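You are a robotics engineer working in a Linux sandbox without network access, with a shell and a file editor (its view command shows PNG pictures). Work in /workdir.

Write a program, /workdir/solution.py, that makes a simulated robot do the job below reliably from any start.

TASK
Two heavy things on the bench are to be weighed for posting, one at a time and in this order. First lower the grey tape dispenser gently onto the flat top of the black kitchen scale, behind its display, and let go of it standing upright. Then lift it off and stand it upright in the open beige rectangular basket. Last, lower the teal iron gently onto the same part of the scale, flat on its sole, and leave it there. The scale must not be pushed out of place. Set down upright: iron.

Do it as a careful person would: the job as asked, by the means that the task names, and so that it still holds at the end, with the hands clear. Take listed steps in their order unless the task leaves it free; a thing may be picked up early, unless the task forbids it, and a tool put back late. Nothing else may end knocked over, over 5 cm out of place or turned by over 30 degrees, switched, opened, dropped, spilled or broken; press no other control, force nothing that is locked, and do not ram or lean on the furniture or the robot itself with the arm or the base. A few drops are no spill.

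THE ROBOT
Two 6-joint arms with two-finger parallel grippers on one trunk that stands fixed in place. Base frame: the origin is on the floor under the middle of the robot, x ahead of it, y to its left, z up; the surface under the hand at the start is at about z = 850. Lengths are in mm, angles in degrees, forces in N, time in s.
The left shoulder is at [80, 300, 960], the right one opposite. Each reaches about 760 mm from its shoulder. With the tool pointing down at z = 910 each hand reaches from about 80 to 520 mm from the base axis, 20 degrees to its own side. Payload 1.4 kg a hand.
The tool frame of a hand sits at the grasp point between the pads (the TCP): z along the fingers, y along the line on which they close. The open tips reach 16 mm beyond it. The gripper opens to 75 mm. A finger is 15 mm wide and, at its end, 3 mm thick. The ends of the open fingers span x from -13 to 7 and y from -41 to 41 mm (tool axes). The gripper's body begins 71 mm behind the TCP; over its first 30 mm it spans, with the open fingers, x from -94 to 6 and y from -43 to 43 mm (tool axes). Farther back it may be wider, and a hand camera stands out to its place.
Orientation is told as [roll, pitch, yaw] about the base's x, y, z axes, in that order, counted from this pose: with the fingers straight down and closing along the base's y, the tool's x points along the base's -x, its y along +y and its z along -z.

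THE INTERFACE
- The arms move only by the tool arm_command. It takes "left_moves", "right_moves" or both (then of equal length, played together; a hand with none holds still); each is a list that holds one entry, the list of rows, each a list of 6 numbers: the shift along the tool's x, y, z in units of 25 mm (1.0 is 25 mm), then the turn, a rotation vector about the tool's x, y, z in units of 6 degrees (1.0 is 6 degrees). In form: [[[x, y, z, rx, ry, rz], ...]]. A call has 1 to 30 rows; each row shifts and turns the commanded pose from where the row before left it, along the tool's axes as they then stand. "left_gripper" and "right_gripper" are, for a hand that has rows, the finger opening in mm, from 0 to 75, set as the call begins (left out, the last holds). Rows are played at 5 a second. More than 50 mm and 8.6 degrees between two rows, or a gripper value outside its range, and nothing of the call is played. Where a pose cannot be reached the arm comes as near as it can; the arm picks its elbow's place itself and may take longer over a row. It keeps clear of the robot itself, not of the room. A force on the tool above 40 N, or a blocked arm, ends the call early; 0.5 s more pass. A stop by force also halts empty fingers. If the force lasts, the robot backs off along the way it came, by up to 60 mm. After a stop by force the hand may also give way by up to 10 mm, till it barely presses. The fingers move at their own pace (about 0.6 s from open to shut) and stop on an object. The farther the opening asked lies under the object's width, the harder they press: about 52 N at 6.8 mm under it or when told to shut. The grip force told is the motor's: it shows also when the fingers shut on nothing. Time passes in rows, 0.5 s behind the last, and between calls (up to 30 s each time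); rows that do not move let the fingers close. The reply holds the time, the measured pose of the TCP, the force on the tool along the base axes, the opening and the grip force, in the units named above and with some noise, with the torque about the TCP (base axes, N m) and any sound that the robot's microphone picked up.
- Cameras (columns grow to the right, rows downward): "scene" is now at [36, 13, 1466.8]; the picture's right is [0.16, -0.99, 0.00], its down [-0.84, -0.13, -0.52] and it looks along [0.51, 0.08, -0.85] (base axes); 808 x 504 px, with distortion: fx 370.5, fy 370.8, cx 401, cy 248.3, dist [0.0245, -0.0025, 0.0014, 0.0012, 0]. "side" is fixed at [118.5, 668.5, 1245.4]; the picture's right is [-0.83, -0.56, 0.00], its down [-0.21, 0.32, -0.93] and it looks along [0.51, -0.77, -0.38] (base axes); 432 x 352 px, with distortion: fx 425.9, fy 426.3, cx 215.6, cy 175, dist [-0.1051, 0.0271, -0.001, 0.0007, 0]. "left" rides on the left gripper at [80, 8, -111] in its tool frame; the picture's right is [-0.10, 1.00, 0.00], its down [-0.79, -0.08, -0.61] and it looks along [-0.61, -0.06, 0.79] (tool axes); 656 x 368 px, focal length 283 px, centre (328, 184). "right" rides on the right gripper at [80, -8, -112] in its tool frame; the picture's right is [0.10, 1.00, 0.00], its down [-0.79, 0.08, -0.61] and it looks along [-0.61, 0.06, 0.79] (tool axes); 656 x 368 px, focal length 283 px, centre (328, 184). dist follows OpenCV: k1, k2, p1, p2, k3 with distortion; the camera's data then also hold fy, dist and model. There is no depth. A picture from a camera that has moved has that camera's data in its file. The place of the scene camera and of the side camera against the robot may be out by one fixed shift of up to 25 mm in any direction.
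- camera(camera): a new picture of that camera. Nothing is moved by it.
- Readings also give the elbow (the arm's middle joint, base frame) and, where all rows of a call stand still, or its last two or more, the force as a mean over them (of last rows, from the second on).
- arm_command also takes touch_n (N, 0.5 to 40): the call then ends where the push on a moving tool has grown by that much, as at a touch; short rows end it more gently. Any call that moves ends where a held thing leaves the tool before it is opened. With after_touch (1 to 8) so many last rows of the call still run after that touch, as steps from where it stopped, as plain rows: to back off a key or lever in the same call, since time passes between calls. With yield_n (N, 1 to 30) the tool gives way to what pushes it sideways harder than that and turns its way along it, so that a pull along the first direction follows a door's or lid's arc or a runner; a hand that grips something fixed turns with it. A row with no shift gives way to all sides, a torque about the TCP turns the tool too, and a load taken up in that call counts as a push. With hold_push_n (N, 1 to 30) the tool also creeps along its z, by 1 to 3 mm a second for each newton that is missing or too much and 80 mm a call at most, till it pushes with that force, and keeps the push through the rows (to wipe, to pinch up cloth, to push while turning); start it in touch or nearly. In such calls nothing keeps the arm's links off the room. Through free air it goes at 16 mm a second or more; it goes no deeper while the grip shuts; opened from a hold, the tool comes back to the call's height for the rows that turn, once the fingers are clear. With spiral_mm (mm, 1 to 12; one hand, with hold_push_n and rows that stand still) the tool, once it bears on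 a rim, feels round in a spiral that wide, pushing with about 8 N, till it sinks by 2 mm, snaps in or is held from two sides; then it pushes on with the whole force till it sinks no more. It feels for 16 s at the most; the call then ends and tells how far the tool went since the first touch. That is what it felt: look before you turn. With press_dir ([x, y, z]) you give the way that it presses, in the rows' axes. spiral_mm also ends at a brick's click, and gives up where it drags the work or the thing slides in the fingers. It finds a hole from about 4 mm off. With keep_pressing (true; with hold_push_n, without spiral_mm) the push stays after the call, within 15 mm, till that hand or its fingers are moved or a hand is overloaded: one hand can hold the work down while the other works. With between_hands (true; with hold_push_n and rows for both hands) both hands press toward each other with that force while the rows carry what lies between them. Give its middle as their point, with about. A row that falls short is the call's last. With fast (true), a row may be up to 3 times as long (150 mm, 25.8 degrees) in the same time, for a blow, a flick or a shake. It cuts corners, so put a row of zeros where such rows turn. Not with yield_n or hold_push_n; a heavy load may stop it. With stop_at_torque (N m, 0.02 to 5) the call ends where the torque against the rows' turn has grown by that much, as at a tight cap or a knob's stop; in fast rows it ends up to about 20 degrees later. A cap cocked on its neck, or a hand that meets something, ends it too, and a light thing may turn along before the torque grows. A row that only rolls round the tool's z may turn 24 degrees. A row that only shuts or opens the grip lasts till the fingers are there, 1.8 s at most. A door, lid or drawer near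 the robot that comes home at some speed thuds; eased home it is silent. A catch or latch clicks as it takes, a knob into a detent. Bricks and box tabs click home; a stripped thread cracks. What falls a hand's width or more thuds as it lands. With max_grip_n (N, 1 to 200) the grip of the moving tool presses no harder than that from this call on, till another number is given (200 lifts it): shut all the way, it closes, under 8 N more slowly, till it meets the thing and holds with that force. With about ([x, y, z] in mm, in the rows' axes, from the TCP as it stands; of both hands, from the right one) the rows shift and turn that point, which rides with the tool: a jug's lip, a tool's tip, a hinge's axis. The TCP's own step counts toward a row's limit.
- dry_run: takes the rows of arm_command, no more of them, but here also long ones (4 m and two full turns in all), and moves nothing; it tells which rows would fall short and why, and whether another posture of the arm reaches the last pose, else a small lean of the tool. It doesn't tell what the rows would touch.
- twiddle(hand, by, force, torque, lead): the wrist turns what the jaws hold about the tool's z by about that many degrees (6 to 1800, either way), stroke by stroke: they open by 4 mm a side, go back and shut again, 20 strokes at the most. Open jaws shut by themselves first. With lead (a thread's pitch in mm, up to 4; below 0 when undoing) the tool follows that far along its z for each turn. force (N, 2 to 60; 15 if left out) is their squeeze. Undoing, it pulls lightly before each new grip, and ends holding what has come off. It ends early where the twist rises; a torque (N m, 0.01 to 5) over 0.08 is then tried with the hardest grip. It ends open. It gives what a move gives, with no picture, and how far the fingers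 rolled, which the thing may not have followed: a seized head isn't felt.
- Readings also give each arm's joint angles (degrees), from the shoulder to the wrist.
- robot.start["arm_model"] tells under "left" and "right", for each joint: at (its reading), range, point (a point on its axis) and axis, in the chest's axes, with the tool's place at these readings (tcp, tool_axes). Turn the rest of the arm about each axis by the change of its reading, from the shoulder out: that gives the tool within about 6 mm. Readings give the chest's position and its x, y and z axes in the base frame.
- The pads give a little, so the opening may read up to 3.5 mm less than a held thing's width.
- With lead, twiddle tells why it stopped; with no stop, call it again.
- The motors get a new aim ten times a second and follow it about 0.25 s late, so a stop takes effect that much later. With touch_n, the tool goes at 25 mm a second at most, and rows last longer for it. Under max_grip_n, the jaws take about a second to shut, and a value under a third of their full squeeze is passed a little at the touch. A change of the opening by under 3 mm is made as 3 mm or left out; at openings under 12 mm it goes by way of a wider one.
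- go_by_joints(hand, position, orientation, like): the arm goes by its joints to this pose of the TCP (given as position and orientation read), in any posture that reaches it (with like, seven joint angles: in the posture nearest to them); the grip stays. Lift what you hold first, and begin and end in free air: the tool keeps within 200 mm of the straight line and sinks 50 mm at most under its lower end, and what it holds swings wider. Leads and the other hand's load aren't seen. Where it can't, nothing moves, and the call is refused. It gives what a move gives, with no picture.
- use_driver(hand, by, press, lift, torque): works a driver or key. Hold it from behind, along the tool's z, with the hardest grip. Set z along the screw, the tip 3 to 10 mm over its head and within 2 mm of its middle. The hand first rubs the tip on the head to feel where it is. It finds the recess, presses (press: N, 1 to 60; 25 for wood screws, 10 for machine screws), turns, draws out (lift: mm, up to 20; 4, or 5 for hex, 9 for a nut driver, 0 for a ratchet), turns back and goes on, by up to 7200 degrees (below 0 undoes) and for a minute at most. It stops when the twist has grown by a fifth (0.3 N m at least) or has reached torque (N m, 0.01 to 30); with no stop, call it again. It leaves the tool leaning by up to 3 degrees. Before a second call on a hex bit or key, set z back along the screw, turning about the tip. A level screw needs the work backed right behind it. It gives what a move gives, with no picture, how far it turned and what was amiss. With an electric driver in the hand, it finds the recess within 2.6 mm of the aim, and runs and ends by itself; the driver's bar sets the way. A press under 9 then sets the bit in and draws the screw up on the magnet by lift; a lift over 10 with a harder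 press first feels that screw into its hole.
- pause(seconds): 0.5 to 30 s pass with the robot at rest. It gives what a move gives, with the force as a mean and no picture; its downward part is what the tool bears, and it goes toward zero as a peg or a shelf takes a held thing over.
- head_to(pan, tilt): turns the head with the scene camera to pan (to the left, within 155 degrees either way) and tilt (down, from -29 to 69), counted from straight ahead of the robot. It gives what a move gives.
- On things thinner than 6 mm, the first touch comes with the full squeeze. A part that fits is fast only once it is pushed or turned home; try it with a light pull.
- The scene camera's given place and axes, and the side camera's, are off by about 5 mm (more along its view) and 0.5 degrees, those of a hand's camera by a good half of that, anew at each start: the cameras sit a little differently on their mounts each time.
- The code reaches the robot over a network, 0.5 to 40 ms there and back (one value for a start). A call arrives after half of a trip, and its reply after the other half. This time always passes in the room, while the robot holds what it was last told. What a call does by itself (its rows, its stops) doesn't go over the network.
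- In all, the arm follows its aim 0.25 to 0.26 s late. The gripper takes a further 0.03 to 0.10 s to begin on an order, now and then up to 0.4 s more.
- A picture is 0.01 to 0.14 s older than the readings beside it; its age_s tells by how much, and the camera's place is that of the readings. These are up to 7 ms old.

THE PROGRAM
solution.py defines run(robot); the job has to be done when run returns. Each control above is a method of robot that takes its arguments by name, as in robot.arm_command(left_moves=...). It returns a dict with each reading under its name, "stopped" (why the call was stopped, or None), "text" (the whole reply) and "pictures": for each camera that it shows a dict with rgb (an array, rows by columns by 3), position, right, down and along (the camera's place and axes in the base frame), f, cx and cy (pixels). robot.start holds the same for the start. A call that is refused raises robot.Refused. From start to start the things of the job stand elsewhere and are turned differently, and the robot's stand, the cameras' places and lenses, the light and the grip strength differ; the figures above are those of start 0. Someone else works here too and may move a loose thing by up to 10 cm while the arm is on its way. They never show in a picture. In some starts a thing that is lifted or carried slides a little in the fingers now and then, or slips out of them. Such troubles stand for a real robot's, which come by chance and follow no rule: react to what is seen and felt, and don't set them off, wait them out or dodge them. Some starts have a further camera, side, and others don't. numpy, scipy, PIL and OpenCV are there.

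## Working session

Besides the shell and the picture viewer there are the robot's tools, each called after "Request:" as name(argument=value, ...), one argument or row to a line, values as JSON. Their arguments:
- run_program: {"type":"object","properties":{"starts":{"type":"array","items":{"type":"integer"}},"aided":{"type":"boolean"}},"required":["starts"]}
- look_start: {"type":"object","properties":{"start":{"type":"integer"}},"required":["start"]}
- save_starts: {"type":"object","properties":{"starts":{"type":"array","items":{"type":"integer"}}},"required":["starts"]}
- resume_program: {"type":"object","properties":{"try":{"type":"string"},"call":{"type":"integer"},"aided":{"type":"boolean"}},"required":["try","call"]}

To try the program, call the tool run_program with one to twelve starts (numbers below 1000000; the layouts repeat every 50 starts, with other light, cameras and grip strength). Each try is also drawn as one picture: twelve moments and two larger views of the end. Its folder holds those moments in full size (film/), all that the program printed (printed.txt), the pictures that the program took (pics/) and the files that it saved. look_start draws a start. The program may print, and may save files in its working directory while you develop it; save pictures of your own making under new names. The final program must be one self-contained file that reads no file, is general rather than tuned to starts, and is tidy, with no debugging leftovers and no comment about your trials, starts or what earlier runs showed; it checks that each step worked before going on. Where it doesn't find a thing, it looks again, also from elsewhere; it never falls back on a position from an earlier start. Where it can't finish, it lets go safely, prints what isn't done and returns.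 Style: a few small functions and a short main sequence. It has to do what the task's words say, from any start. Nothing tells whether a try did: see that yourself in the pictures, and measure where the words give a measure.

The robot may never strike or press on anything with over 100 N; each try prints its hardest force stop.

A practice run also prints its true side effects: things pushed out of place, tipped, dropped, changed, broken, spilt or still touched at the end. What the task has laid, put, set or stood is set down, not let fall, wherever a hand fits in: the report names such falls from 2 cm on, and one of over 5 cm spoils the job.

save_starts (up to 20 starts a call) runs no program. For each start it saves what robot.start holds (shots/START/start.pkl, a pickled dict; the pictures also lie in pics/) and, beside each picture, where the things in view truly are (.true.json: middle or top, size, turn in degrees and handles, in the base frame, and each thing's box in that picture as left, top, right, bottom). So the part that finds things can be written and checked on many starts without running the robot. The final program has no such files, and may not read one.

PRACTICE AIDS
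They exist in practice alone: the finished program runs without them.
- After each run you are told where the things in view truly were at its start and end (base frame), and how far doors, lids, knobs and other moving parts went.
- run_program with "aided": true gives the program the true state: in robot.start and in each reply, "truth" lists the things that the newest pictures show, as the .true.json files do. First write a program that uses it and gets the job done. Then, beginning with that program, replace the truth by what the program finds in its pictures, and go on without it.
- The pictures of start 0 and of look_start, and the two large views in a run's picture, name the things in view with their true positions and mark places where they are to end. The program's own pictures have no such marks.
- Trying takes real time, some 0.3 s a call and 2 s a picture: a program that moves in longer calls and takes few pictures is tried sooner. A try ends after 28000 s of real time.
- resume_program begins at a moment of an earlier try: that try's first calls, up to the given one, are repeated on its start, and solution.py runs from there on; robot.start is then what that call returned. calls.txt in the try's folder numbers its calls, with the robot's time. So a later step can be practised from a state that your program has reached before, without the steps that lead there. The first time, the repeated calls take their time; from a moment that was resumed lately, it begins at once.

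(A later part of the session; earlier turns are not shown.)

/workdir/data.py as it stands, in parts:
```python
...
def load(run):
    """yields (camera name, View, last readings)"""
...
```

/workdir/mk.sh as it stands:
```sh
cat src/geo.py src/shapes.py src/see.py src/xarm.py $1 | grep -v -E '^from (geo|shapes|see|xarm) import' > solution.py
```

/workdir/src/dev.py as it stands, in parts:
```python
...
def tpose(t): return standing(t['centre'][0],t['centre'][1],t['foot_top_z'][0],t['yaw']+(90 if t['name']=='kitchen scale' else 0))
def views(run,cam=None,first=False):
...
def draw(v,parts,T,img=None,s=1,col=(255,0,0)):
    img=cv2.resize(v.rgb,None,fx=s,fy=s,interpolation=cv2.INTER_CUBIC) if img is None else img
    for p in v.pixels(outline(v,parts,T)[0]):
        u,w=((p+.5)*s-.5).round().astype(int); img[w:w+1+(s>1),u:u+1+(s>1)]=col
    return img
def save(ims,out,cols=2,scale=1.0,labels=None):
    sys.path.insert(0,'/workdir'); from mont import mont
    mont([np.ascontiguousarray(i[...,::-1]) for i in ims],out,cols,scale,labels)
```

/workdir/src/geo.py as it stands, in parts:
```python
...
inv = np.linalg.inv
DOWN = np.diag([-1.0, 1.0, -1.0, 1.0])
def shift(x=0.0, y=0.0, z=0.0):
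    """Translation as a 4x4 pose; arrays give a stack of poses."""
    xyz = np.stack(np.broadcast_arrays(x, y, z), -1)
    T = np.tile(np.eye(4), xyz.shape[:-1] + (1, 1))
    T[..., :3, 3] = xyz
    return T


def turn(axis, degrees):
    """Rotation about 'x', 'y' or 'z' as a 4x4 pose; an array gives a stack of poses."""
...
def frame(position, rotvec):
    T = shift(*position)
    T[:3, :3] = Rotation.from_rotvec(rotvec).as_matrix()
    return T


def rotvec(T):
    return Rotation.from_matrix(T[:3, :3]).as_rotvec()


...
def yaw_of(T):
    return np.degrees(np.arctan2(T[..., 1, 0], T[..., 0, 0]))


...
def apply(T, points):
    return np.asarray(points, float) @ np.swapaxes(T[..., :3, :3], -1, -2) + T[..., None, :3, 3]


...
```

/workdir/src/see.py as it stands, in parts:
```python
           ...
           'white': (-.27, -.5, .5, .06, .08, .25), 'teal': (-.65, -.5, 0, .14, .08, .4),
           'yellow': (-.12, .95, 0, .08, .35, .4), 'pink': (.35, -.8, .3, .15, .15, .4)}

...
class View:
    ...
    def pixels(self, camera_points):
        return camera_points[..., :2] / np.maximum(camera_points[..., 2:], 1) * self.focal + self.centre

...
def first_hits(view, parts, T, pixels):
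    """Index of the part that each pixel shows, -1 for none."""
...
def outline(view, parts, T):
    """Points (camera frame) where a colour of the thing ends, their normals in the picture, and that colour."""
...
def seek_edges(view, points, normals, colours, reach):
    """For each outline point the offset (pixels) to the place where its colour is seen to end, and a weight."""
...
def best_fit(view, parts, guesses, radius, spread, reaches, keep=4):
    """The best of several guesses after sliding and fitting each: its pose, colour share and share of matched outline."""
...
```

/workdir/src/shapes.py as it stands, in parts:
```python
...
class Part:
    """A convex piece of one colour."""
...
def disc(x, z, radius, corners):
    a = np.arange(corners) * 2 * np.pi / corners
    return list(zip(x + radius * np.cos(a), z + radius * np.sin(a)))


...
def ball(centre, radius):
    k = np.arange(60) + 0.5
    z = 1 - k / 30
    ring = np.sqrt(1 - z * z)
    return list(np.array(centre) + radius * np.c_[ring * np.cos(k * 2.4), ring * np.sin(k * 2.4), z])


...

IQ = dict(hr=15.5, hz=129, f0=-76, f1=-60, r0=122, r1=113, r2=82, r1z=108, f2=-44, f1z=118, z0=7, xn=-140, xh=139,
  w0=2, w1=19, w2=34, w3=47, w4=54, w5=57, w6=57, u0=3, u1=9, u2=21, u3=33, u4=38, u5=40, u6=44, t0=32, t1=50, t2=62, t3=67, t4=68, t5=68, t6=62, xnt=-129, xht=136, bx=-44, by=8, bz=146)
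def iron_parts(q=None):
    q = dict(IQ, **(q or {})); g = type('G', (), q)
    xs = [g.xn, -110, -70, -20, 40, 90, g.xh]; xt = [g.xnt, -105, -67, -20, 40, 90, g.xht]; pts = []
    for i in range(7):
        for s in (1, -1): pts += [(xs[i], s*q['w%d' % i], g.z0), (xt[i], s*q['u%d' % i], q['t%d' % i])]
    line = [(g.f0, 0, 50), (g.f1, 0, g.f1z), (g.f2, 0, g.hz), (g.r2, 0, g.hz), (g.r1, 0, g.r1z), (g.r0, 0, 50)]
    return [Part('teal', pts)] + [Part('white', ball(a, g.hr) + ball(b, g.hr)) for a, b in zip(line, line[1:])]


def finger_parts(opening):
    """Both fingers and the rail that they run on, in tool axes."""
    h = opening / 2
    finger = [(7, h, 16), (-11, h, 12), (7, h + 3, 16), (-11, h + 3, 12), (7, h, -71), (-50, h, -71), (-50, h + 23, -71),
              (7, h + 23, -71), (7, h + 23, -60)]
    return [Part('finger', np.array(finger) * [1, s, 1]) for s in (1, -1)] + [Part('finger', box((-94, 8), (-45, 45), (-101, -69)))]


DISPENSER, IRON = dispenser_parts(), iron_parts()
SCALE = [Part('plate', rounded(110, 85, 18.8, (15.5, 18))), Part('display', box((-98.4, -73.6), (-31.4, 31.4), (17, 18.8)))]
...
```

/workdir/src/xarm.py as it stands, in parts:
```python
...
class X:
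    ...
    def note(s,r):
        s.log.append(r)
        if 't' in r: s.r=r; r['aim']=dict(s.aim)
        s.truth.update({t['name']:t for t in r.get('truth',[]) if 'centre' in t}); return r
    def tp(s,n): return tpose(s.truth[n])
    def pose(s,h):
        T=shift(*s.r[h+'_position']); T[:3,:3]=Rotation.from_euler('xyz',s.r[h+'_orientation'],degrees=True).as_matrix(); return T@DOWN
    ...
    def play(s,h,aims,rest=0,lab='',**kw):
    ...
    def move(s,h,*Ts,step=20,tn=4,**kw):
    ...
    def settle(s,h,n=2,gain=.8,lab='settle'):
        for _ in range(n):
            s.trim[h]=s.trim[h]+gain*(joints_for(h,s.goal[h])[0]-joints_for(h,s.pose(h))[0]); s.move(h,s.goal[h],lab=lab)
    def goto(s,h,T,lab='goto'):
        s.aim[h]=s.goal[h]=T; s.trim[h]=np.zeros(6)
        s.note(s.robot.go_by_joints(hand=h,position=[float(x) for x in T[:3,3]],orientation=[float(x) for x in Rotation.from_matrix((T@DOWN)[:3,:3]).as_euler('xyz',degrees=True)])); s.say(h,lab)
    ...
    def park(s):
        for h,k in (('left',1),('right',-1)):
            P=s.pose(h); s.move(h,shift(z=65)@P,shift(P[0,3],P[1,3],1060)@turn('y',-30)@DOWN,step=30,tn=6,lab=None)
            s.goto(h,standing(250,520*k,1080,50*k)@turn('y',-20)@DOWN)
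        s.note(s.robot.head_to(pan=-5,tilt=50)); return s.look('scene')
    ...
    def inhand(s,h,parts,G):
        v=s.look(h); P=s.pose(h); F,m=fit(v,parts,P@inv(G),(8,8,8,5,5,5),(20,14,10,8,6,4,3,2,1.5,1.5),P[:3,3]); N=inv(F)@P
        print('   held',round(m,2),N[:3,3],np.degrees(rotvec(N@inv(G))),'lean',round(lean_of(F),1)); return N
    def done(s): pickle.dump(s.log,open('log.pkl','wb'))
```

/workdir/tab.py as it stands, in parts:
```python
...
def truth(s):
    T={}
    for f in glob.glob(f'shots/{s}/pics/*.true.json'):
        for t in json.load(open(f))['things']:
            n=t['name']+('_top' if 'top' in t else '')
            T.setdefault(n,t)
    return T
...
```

View /workdir/tmp/a.png

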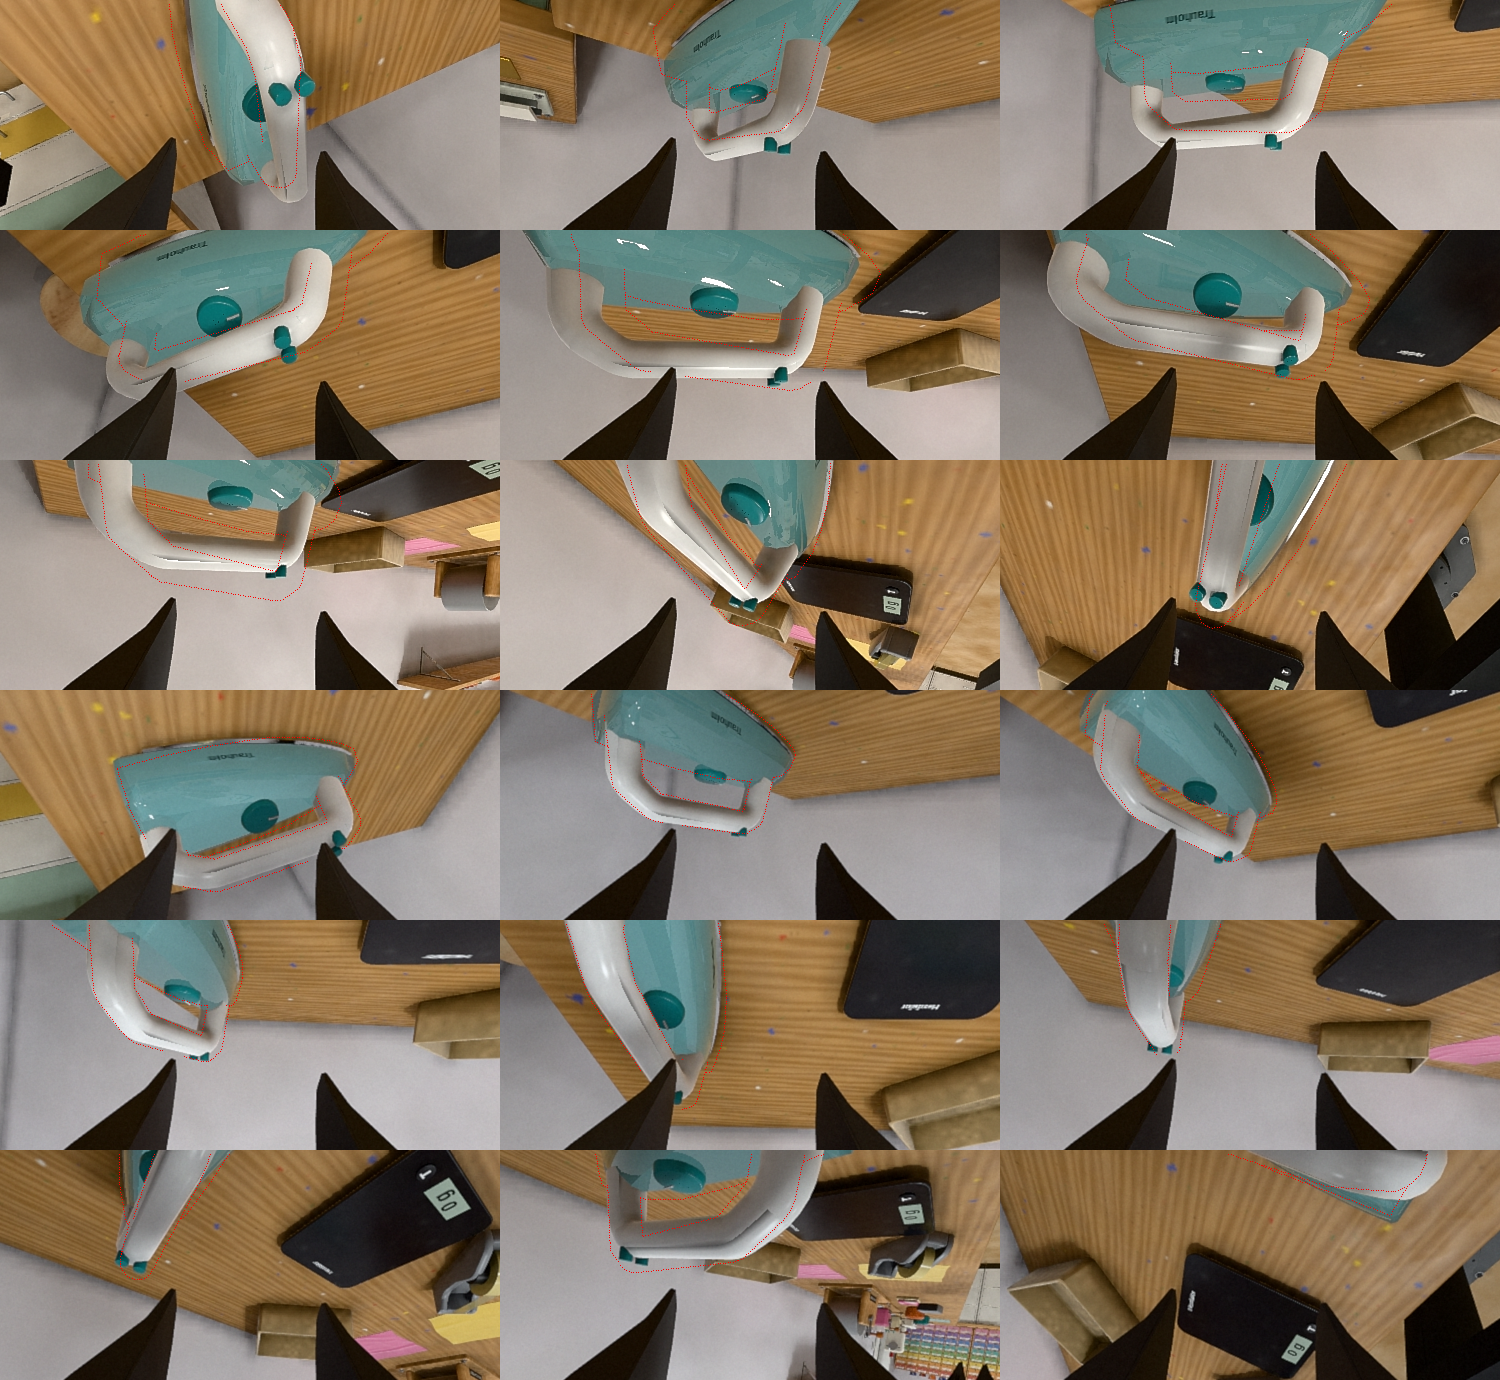

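```bash
cd /workdir && python3 - <<'EOF'
s=open('src/see.py').read()
s=s.replace("""           'yellow': (-.12""","""           'deep': (-1.6, -.55, -.7, .35, .12, .5), 'yellow': (-.12""")
open('src/see.py','w').write(s)
s=open('src/shapes.py').read()
s=s.replace("bx=-44, by=8, bz=146)","bx=-44, by=9.5, bz=151, br=5.5, dx=-15, dr=17, dz0=70, dz1=82)")
s=s.replace("    return [Part('teal', pts)] + [Part('white', ball(a, g.hr) + ball(b, g.hr)) for a, b in zip(line, line[1:])]",
"""    knobs = [[(x, y, z) for x, y in disc(g.dx, 0, g.dr, 16) for z in (g.dz0, g.dz1)]]
    knobs += [[(x, y, z) for x, y in disc(g.bx, s * g.by, g.br, 8) for z in (138, g.bz)] for s in (1, -1)]
    return [Part('teal', pts)] + [Part('grey', ball(a, g.hr) + ball(b, g.hr)) for a, b in zip(line, line[1:])] + [Part('deep', k) for k in knobs]""")
open('src/shapes.py','w').write(s)
EOF
cat > src/cal.py <<'EOF'
from dev import *
from scipy.sparse import lil_matrix
from scipy.optimize._numdiff import approx_derivative
def sd(view,part,C,uv):
    p=view.pixels(apply(C,part.points)); q=p[cv2.convexHull(p.astype(np.float32),returnPoints=False)[:,0]]
    e=np.roll(q,-1,0)-q; L=np.linalg.norm(e,axis=1); k=L>1e-3; n=(e[k]/L[k,None])[:,::-1]*[1,-1]
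    return (uv@n.T-(q[k]*n).sum(1)).max(1)
def refine(items,make,q,reaches=(4,3,1.9),prior=6,q00=None):
    """items: (view, pose, anchor pose, sigma6)"""
    keys=list(q); q0=np.array([(q00 or q)[k] for k in keys],float); n=len(keys)
    for reach in reaches:
        parts=make(q); obs=[]
        for v,T,A,sg in items:
            P,N,C=outline(v,parts,T); d,w=seek_edges(v,P,N,C,reach); uv=v.pixels(P); I=first_hits(v,parts,T,uv-.5*N); k=w>.4
            obs.append((uv[k]+d[k,None]*N[k],I[k]))
        cache={}
        def tw(x,T): return shift(*x[:3])@T@frame((0,0,0),x[3:]/100)
        def res(x):
            key=x[:n].tobytes()
            if key not in cache: cache.clear(); cache[key]=make(dict(zip(keys,x[:n])))
            ps=cache[key]; out=[(x[:n]-q0)/prior]
            for j,((v,T,A,sg),(uv,I)) in enumerate(zip(items,obs)):
                F=tw(x[n+6*j:n+6*j+6],T); C=inv(v.pose)@F; r=np.zeros(len(I))
                for i in set(I): r[I==i]=sd(v,ps[i],C,uv[I==i])
                out+=[r/2,np.r_[F[:3,3]-A[:3,3],np.degrees(rotvec(F@inv(A)))]/sg]
            return np.concatenate(out)
        x=np.r_[[q[k] for k in keys],np.zeros(6*len(items))]
        S=lil_matrix((len(res(x)),len(x))); S[:,:n]=1; a=n; robust=np.zeros(S.shape[0])
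        for j,(uv,I) in enumerate(obs): S[a:a+len(I)+6,n+6*j:n+6*j+6]=1; robust[a:a+len(I)]=1; a+=len(I)+6
        for _ in range(3):
            r=res(x); J=approx_derivative(res,x,method='2-point',abs_step=.05,sparsity=S).toarray(); W=1/(1+robust*(r*2/(.6*reach))**2)
            x=x-np.linalg.solve(J.T@(J*W[:,None])+np.eye(len(x))*.02,J.T@(W*r))
        q=dict(zip(keys,x[:n])); items=[(v,tw(x[n+6*j:n+6*j+6],T),A,sg) for j,(v,T,A,sg) in enumerate(items)]
        print(reach,'rms',round(np.sqrt(np.mean(np.minimum(4*res(x)**2,4))),3),flush=True)
    print({k:round(float(a),1) for k,a in q.items()})
    return q,items
EOF
cat > c5.py <<'EOF'
import sys; sys.path.insert(0,'src')
from cal import *
from shapes import IQ,iron_parts
q=dict(IQ)
V=[]
for run in sorted(glob.glob('runs/005*')+glob.glob('runs/009*'))+['runs/008_start3']:
    for v in views(run,['scene','right']):
        if 'iron' not in v.truth or (run.endswith('008_start3') and v.name=='scene' and v.k>12): continue
        T=tpose(v.truth['iron'])
        if v.name=='scene':
            S0=tpose(v.truth['kitchen scale']); S,_,m=best_fit(v,SCALE,[S0],40,(10,10,8,.3,.3,.5),(4,3,2,1.5,1.5)); T=S@inv(S0)@T
        V.append((v,T))
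for rd in range(2):
    parts=iron_parts(q); items=[]
    for v,T in V:
        if v.name=='scene': F,sh,m=best_fit(v,parts,[T],5,(3,3,2,.3,.3,.5),(3,2,1.5,1.5)); sg=np.array([3,3,3,.4,.4,.5])
        else: F,sh,m=best_fit(v,parts,[T@turn('z',a) for a in (0,-5,5)],40,(10,10,10,4,4,4),(14,10,8,6,4,3,2,1.5,1.5)); sg=np.array([10,10,10,3,3,3])
        if m>.22: items.append((v,F,T,sg))
    print(len(items),len(V))
    q,items=refine(items,iron_parts,q,(6,4,3,1.9),q00=IQ,prior=5)
pickle.dump(q,open('tmp/iq.pkl','wb')); parts=iron_parts(q)
save([draw(v,parts,F)[:230,80:580] for v,F,_,_ in items if v.name=='right'][::3][:15],'tmp/a.png',3,1)
EOF
time python3 c5.py
```

```text
46 55
6 rms 1.547
4 rms 1.39
3 rms 1.187
1.9 rms 1.091
{'hr': 15.8, 'hz': 129.2, 'f0': -80.7, 'f1': -59.4, 'r0': 126.4, 'r1': 119.6, 'r2': 86.3, 'r1z': 107.5, 'f2': -40.6, 'f1z': 115.9, 'z0': 10.3, 'xn': -143.1, 'xh': 138.4, 'w0': 0.3, 'w1': 15.4, 'w2': 26.9, 'w3': 41.5, 'w4': 51.8, 'w5': 56.1, 'w6': 57.9, 'u0': 2.4, 'u1': 5.9, 'u2': 12.8, 'u3': 18.6, 'u4': 36.3, 'u5': 37.1, 'u6': 44.9, 't0': 41.7, 't1': 60.4, 't2': 70.8, 't3': 74.8, 't4': 66.2, 't5': 66.7, 't6': 61.6, 'xnt': -128.6, 'xht': 138.7, 'bx': -40.2, 'by': 7.9, 'bz': 148.1, 'br': 5.5, 'dx': 13.8, 'dr': 20.0, 'dz0': 73.2, 'dz1': 82.1}
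49 55
6 rms 1.36
4 rms 1.228
3 rms 1.074
1.9 rms 0.967
{'hr': 15.9, 'hz': 129.3, 'f0': -80.9, 'f1': -59.3, 'r0': 126.4, 'r1': 119.8, 'r2': 86.5, 'r1z': 107.7, 'f2': -39.9, 'f1z': 115.8, 'z0': 10.9, 'xn': -144.0, 'xh': 138.6, 'w0': -0.8, 'w1': 15.3, 'w2': 28.8, 'w3': 40.4, 'w4': 50.5, 'w5': 56.3, 'w6': 57.5, 'u0': 2.5, 'u1': 5.5, 'u2': 9.3, 'u3': 17.4, 'u4': 35.0, 'u5': 36.1, 'u6': 45.0, 't0': 41.7, 't1': 60.2, 't2': 74.2, 't3': 75.9, 't4': 67.6, 't5': 68.2, 't6': 62.1, 'xnt': -128.3, 'xht': 138.9, 'bx': -39.6, 'by': 7.9, 'bz': 148.2, 'br': 5.5, 'dx': 14.5, 'dr': 20.2, 'dz0': 75.5, 'dz1': 82.1}
real	1m36.869s
user	2m9.656s
sys	0m1.203s
```

View /workdir/tmp/a.png

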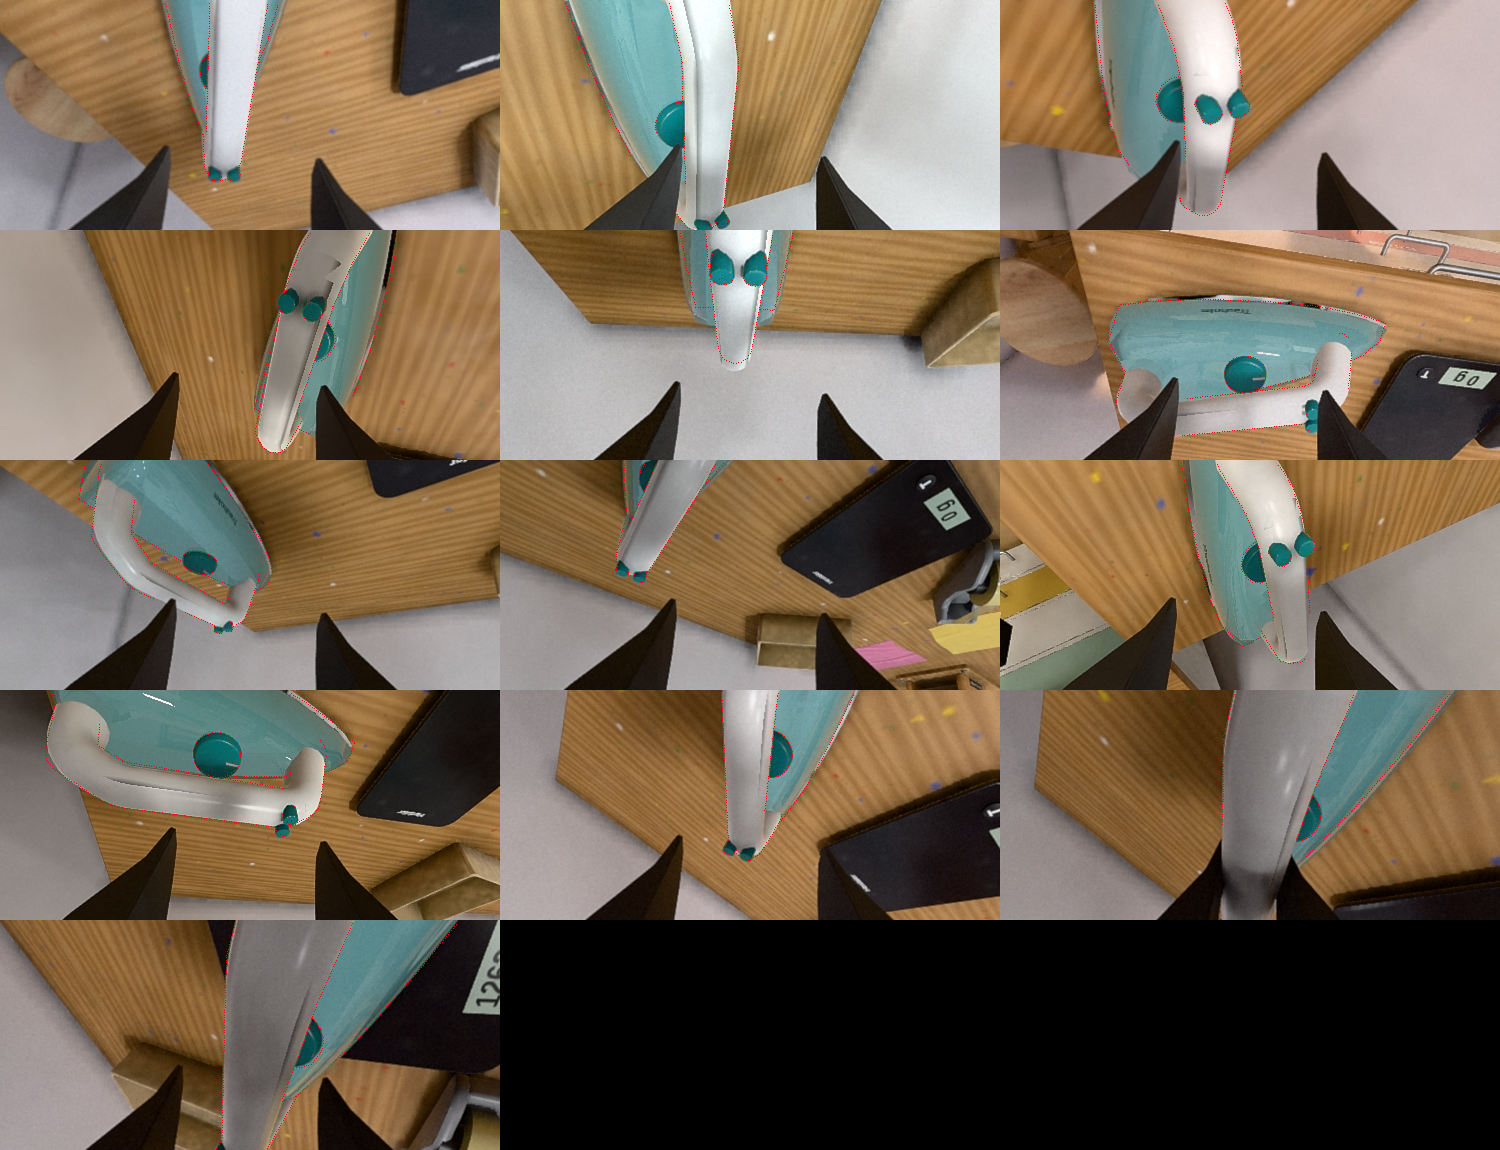

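```bash
cd /workdir && python3 - <<'EOF'
s=open('src/shapes.py').read()
a=s.index('IQ = dict'); b=s.index('def iron_parts')
s=s[:a]+"""IQ = dict(hr=15.9, hz=129.3, f0=-81, f1=-59.3, r0=126.4, r1=119.8, r2=86.5, r1z=107.7, f2=-40, f1z=116, z0=10, xn=-142, xh=138.6,
  w0=1, w1=17, w2=32, w3=45, w4=53, w5=56.3, w6=57.5, u0=3, u1=10, u2=18, u3=29, u4=35, u5=37, u6=44, t0=42, t1=58, t2=68, t3=71, t4=70, t5=68, t6=62, xnt=-128, xht=139, bx=-39.6, by=7.9, bz=148.2, br=5.5, dx=14.8, dr=20.2, dz0=72, dz1=82.1)
"""+s[b:]
open('src/shapes.py','w').write(s)
EOF
python3 c5.py | tail -2
```

```text
1.9 rms 0.994
{'hr': 15.9, 'hz': 129.4, 'f0': -79.9, 'f1': -58.4, 'r0': 127.5, 'r1': 121.2, 'r2': 87.6, 'r1z': 107.6, 'f2': -39.3, 'f1z': 115.7, 'z0': 11.6, 'xn': -143.6, 'xh': 139.5, 'w0': 1.3, 'w1': 16.0, 'w2': 28.6, 'w3': 42.0, 'w4': 51.0, 'w5': 56.8, 'w6': 57.9, 'u0': 1.6, 'u1': 4.7, 'u2': 8.4, 'u3': 16.4, 'u4': 32.8, 'u5': 35.7, 'u6': 44.9, 't0': 46.6, 't1': 60.6, 't2': 75.4, 't3': 76.9, 't4': 69.7, 't5': 69.0, 't6': 62.4, 'xnt': -124.4, 'xht': 140.1, 'bx': -38.5, 'by': 7.9, 'bz': 148.4, 'br': 5.5, 'dx': 15.6, 'dr': 20.2, 'dz0': 75.7, 'dz1': 82.2}
```

```bash
cd /workdir && python3 - <<'EOF'
s=open('src/shapes.py').read()
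a=s.index('IQ = dict'); b=s.index('def finger_parts')
s=s[:a]+'''def iron_parts():
    """Origin under its middle, x toward the heel."""
    skirt = [(-143, 1, 11), (-110, 16, 11), (-70, 30, 11), (-20, 42, 11), (40, 52, 11), (90, 57, 11), (139, 58, 11)]
    back = [(-125, 2, 46), (-105, 5, 60), (-67, 9, 74), (-20, 17, 76), (40, 33, 70), (90, 36, 69), (139, 45, 62)]
    handle = [(-80, 0, 50), (-59, 0, 116), (-40, 0, 129), (87, 0, 129), (120, 0, 108), (127, 0, 50)]
    knobs = [(15, 0, 20, (74, 82)), (-39, 8, 5.5, (138, 148.5)), (-39, -8, 5.5, (138, 148.5))]
    return ([Part('teal', [(x, s * y, z) for x, y, z in skirt + back for s in (1, -1)])]
            + [Part('grey', ball(a, 16) + ball(b, 16)) for a, b in zip(handle, handle[1:])]
            + [Part('deep', [(*p, z) for p in disc(x, y, r, 14) for z in zs]) for x, y, r, zs in knobs])


'''+s[b:]
open('src/shapes.py','w').write(s)
EOF
cat > x6.py <<'EOF'
def run(robot):
    x=X(robot); h='left'; N='tape dispenser'
    try:
        x.park(); D=DISPENSER; T=x.tp(N)
        rad=np.degrees(np.arctan2(T[1,3]-300,T[0,3]-60)); flip=0 if np.cos(np.radians(yaw_of(T)-rad))>0 else 180
        def grip(gx,gz,t): return shift(gx,0,gz)@turn('z',flip)@turn('y',-t)@DOWN
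        tests=[(30,44,58),(32,67,68),(18,62,66),(15,33,52)] if flip else [(-62,48,58),(-45,34,52),(22,66,68),(-25,26,52)]
        x.goto(h,T@shift(z=70)@grip(0,20,48)@shift(z=-20)); x.note(robot.pause(seconds=3))
        for g in tests:
            G=grip(*g); print('GRIP',g)
            x.move(h,x.tp(N)@shift(z=65)@G@shift(z=-20)); T=x.refine(h,D,x.tp(N))
            x.move(h,T@shift(z=25)@G,lab=None); T=x.refine(h,D,T,15)
            x.move(h,T@G,step=8,lab=None); x.settle(h,2,lab=None); T=x.refine(h,D,T,15); x.move(h,T@G,lab=None); x.settle(h,1)
            x.play(h,[],rest=5,grip=0,lab='shut'); G=x.inhand(h,D,inv(T)@x.pose(h)); P=x.pose(h); x.goal[h]=P
            x.load[h]=(6.1,apply(inv(G),[[0,0,22]])[0]); x.move(h,P,step=8,tn=2,lab=None)
            x.move(h,shift(z=35)@P,step=8,rest=2,lab='lift'); G=x.inhand(h,D,G)
            x.move(h,shift(y=40,z=35)@P,shift(z=35)@P,rest=20,lab='hold'); G=x.inhand(h,D,G)
            x.move(h,shift(z=-8)@P,step=4,rest=2,lab='down')
            x.goal[h]=x.pose(h); x.load[h]=(0,np.zeros(3)); x.trim[h]=np.zeros(6); x.move(h,x.goal[h],step=8,tn=2,rest=1,lab=None)
            x.play(h,[],rest=4,grip=75,lab='open')
            x.move(h,shift(z=60)@x.goal[h],lab=None)
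    finally: x.done()
EOF
sh mk.sh x6.py
```

```text
(no output)
```

Request:
run_program(
  starts=[17,11],
  aided=true,
)

```text
start 17: the program ran to its end; ended at 1299 s after 281 calls; force stops 3, the hardest at 40 N; side effects: scale was pushed out of place; picture: runs/010_start17/film.png
truly, at the start (base frame, mm): tape dispenser middle [455.0, 143.0, 886.0], turned -177.0 degrees; kitchen scale pan top [528.0, -100.0, 868.0], turned -90.0 degrees; scrap basket top [753.0, 114.0, 856.0], turned 92.0 degrees; iron middle [585.0, -406.0, 926.0], turned -28.0 degrees; felt square middle [492.0, 338.0, 851.0], its own corners [[400.0, 448.0, 851.0], [381.0, 252.0, 851.0], [578.0, 232.0, 852.0], [598.0, 428.0, 851.0]], 100% lying open; kitchen scale tare button middle [424.0, -155.0, 869.0], slid to -0.0 (shut 0.0, open 2.0); kitchen scale middle [510.0, -100.0, 859.0], turned -90.0 degrees; iron heat dial middle [598.0, -413.0, 929.0], turned to 0.0 degrees (shut 0.0, open 270.0); tailors chalk drawer middle [586.0, -53.0, 688.0], slid to 0.0 (shut 0.0, open 382.0); linen square middle [765.0, 336.0, 851.0], its own corners [[656.0, 433.0, 852.0], [665.0, 238.0, 851.0], [862.0, 246.0, 853.0], [853.0, 440.0, 853.0]], 100% lying open; drum carder crank middle [596.0, 620.0, 996.0], turned to 0.0 degrees (shut 0.0, open 360.0); scrap basket middle [753.0, 114.0, 885.0], turned 92.0 degrees; drum carder drum middle [700.0, 620.0, 960.0], turned to 0.0 degrees (shut 0.0, open 360.0)
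truly, at the end (base frame, mm): tape dispenser middle [457.0, 140.0, 886.0], turned -177.0 degrees; kitchen scale pan top [565.0, -65.0, 868.0], turned -149.0 degrees; scrap basket top [753.0, 114.0, 856.0], turned 92.0 degrees; iron middle [585.0, -406.0, 926.0], turned -28.0 degrees; kitchen scale tare button middle [464.0, -5.0, 869.0], slid to -0.0 (shut 0.0, open 2.0); kitchen scale middle [556.0, -50.0, 859.0], turned -149.0 degrees; tailors chalk drawer middle [586.0, -53.0, 688.0], slid to 0.0 (shut 0.0, open 382.0); foil board middle [220.0, -750.0, 852.0], turned -180.0 degrees; iron heat dial middle [598.0, -413.0, 929.0], turned to 0.0 degrees (shut 0.0, open 270.0); embossing mill crank middle [100.0, -833.0, 1001.0], turned to 0.0 degrees (shut 0.0, open 1080.0); scrap basket middle [753.0, 114.0, 885.0], turned 92.0 degrees; foil board middle [-20.0, -750.0, 852.0], turned -180.0 degrees
truly, parts that move: kitchen scale tare button slides from 0 (shut) to 2 (open) mm: -0 at the start, -0 to -0 on the way, -0 at the end; iron heat dial turns from 0 (shut) to 270 (open) degrees: 0 at the start, 0 to 0 on the way, 0 at the end; tailors chalk drawer slides from 0 (shut) to 382 (open) mm: 0 at the start, 0 to 0 on the way, 0 at the end; drum carder crank turns from 0 (shut) to 360 (open) degrees: 0 at the start, 0 to 0 on the way, 0 at the end; drum carder drum turns from 0 (shut) to 360 (open) degrees: 0 at the start, 0 to 0 on the way, 0 at the end; embossing mill crank turns from 0 (shut) to 1080 (open) degrees: 0 at the start, 0 to 0 on the way, 0 at the end; big beads drawer slides from 0 (shut) to 382 (open) mm: 0 at the start, 0 to 0 on the way, 0 at the end

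start 11: the program ran to its end; ended at 136 s after 98 calls; force stops 2, the hardest at 50 N; side effects: tape is still touched; picture: runs/010_start11/film.png
truly, at the start (base frame, mm): tape dispenser middle [419.0, 150.0, 886.0], turned 13.0 degrees; kitchen scale pan top [478.0, 0.0, 868.0], turned -90.0 degrees; scrap basket top [683.0, 185.0, 856.0], turned -180.0 degrees; iron middle [398.0, -243.0, 926.0], turned 84.0 degrees; iron heat dial middle [400.0, -228.0, 929.0], turned to 0.0 degrees (shut 0.0, open 270.0); felt square middle [442.0, 438.0, 851.0], its own corners [[350.0, 548.0, 851.0], [331.0, 352.0, 851.0], [528.0, 332.0, 852.0], [548.0, 528.0, 851.0]], 100% lying open; kitchen scale tare button middle [374.0, -55.0, 869.0], slid to -0.0 (shut 0.0, open 2.0); kitchen scale middle [460.0, 0.0, 859.0], turned -90.0 degrees; scrap basket middle [683.0, 185.0, 885.0], turned -180.0 degrees; linen square middle [715.0, 436.0, 851.0], its own corners [[606.0, 533.0, 852.0], [615.0, 338.0, 851.0], [812.0, 346.0, 853.0], [803.0, 540.0, 853.0]], 100% lying open; tailors chalk drawer middle [536.0, 47.0, 688.0], slid to 0.0 (shut 0.0, open 382.0)
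truly, at the end (base frame, mm): tape dispenser middle [235.0, 27.0, 871.0], turned 26.0 degrees; kitchen scale pan top [478.0, 0.0, 868.0], turned -90.0 degrees; scrap basket top [683.0, 185.0, 856.0], turned -180.0 degrees; iron middle [398.0, -243.0, 926.0], turned 84.0 degrees; foil board middle [170.0, -650.0, 852.0], turned -180.0 degrees; iron heat dial middle [400.0, -228.0, 929.0], turned to 0.0 degrees (shut 0.0, open 270.0); kitchen scale tare button middle [374.0, -55.0, 869.0], slid to -0.0 (shut 0.0, open 2.0); embossing mill bed middle [150.0, -850.0, 885.0], slid to 0.0 (shut 0.0, open 200.0); kitchen scale middle [460.0, 0.0, 859.0], turned -90.0 degrees
truly, parts that move: iron heat dial turns from 0 (shut) to 270 (open) degrees: 0 at the start, 0 to 0 on the way, 0 at the end; kitchen scale tare button slides from 0 (shut) to 2 (open) mm: -0 at the start, -0 to -0 on the way, -0 at the end; tailors chalk drawer slides from 0 (shut) to 382 (open) mm: 0 at the start, 0 to 0 on the way, 0 at the end; drum carder crank turns from 0 (shut) to 360 (open) degrees: 0 at the start, 0 to 0 on the way, 0 at the end; embossing mill bed slides from 0 (shut) to 200 (open) mm: 0 at the start, 0 to 0 on the way, 0 at the end; big beads drawer slides from 0 (shut) to 382 (open) mm: 0 at the start, 0 to 0 on the way, 0 at the end
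```

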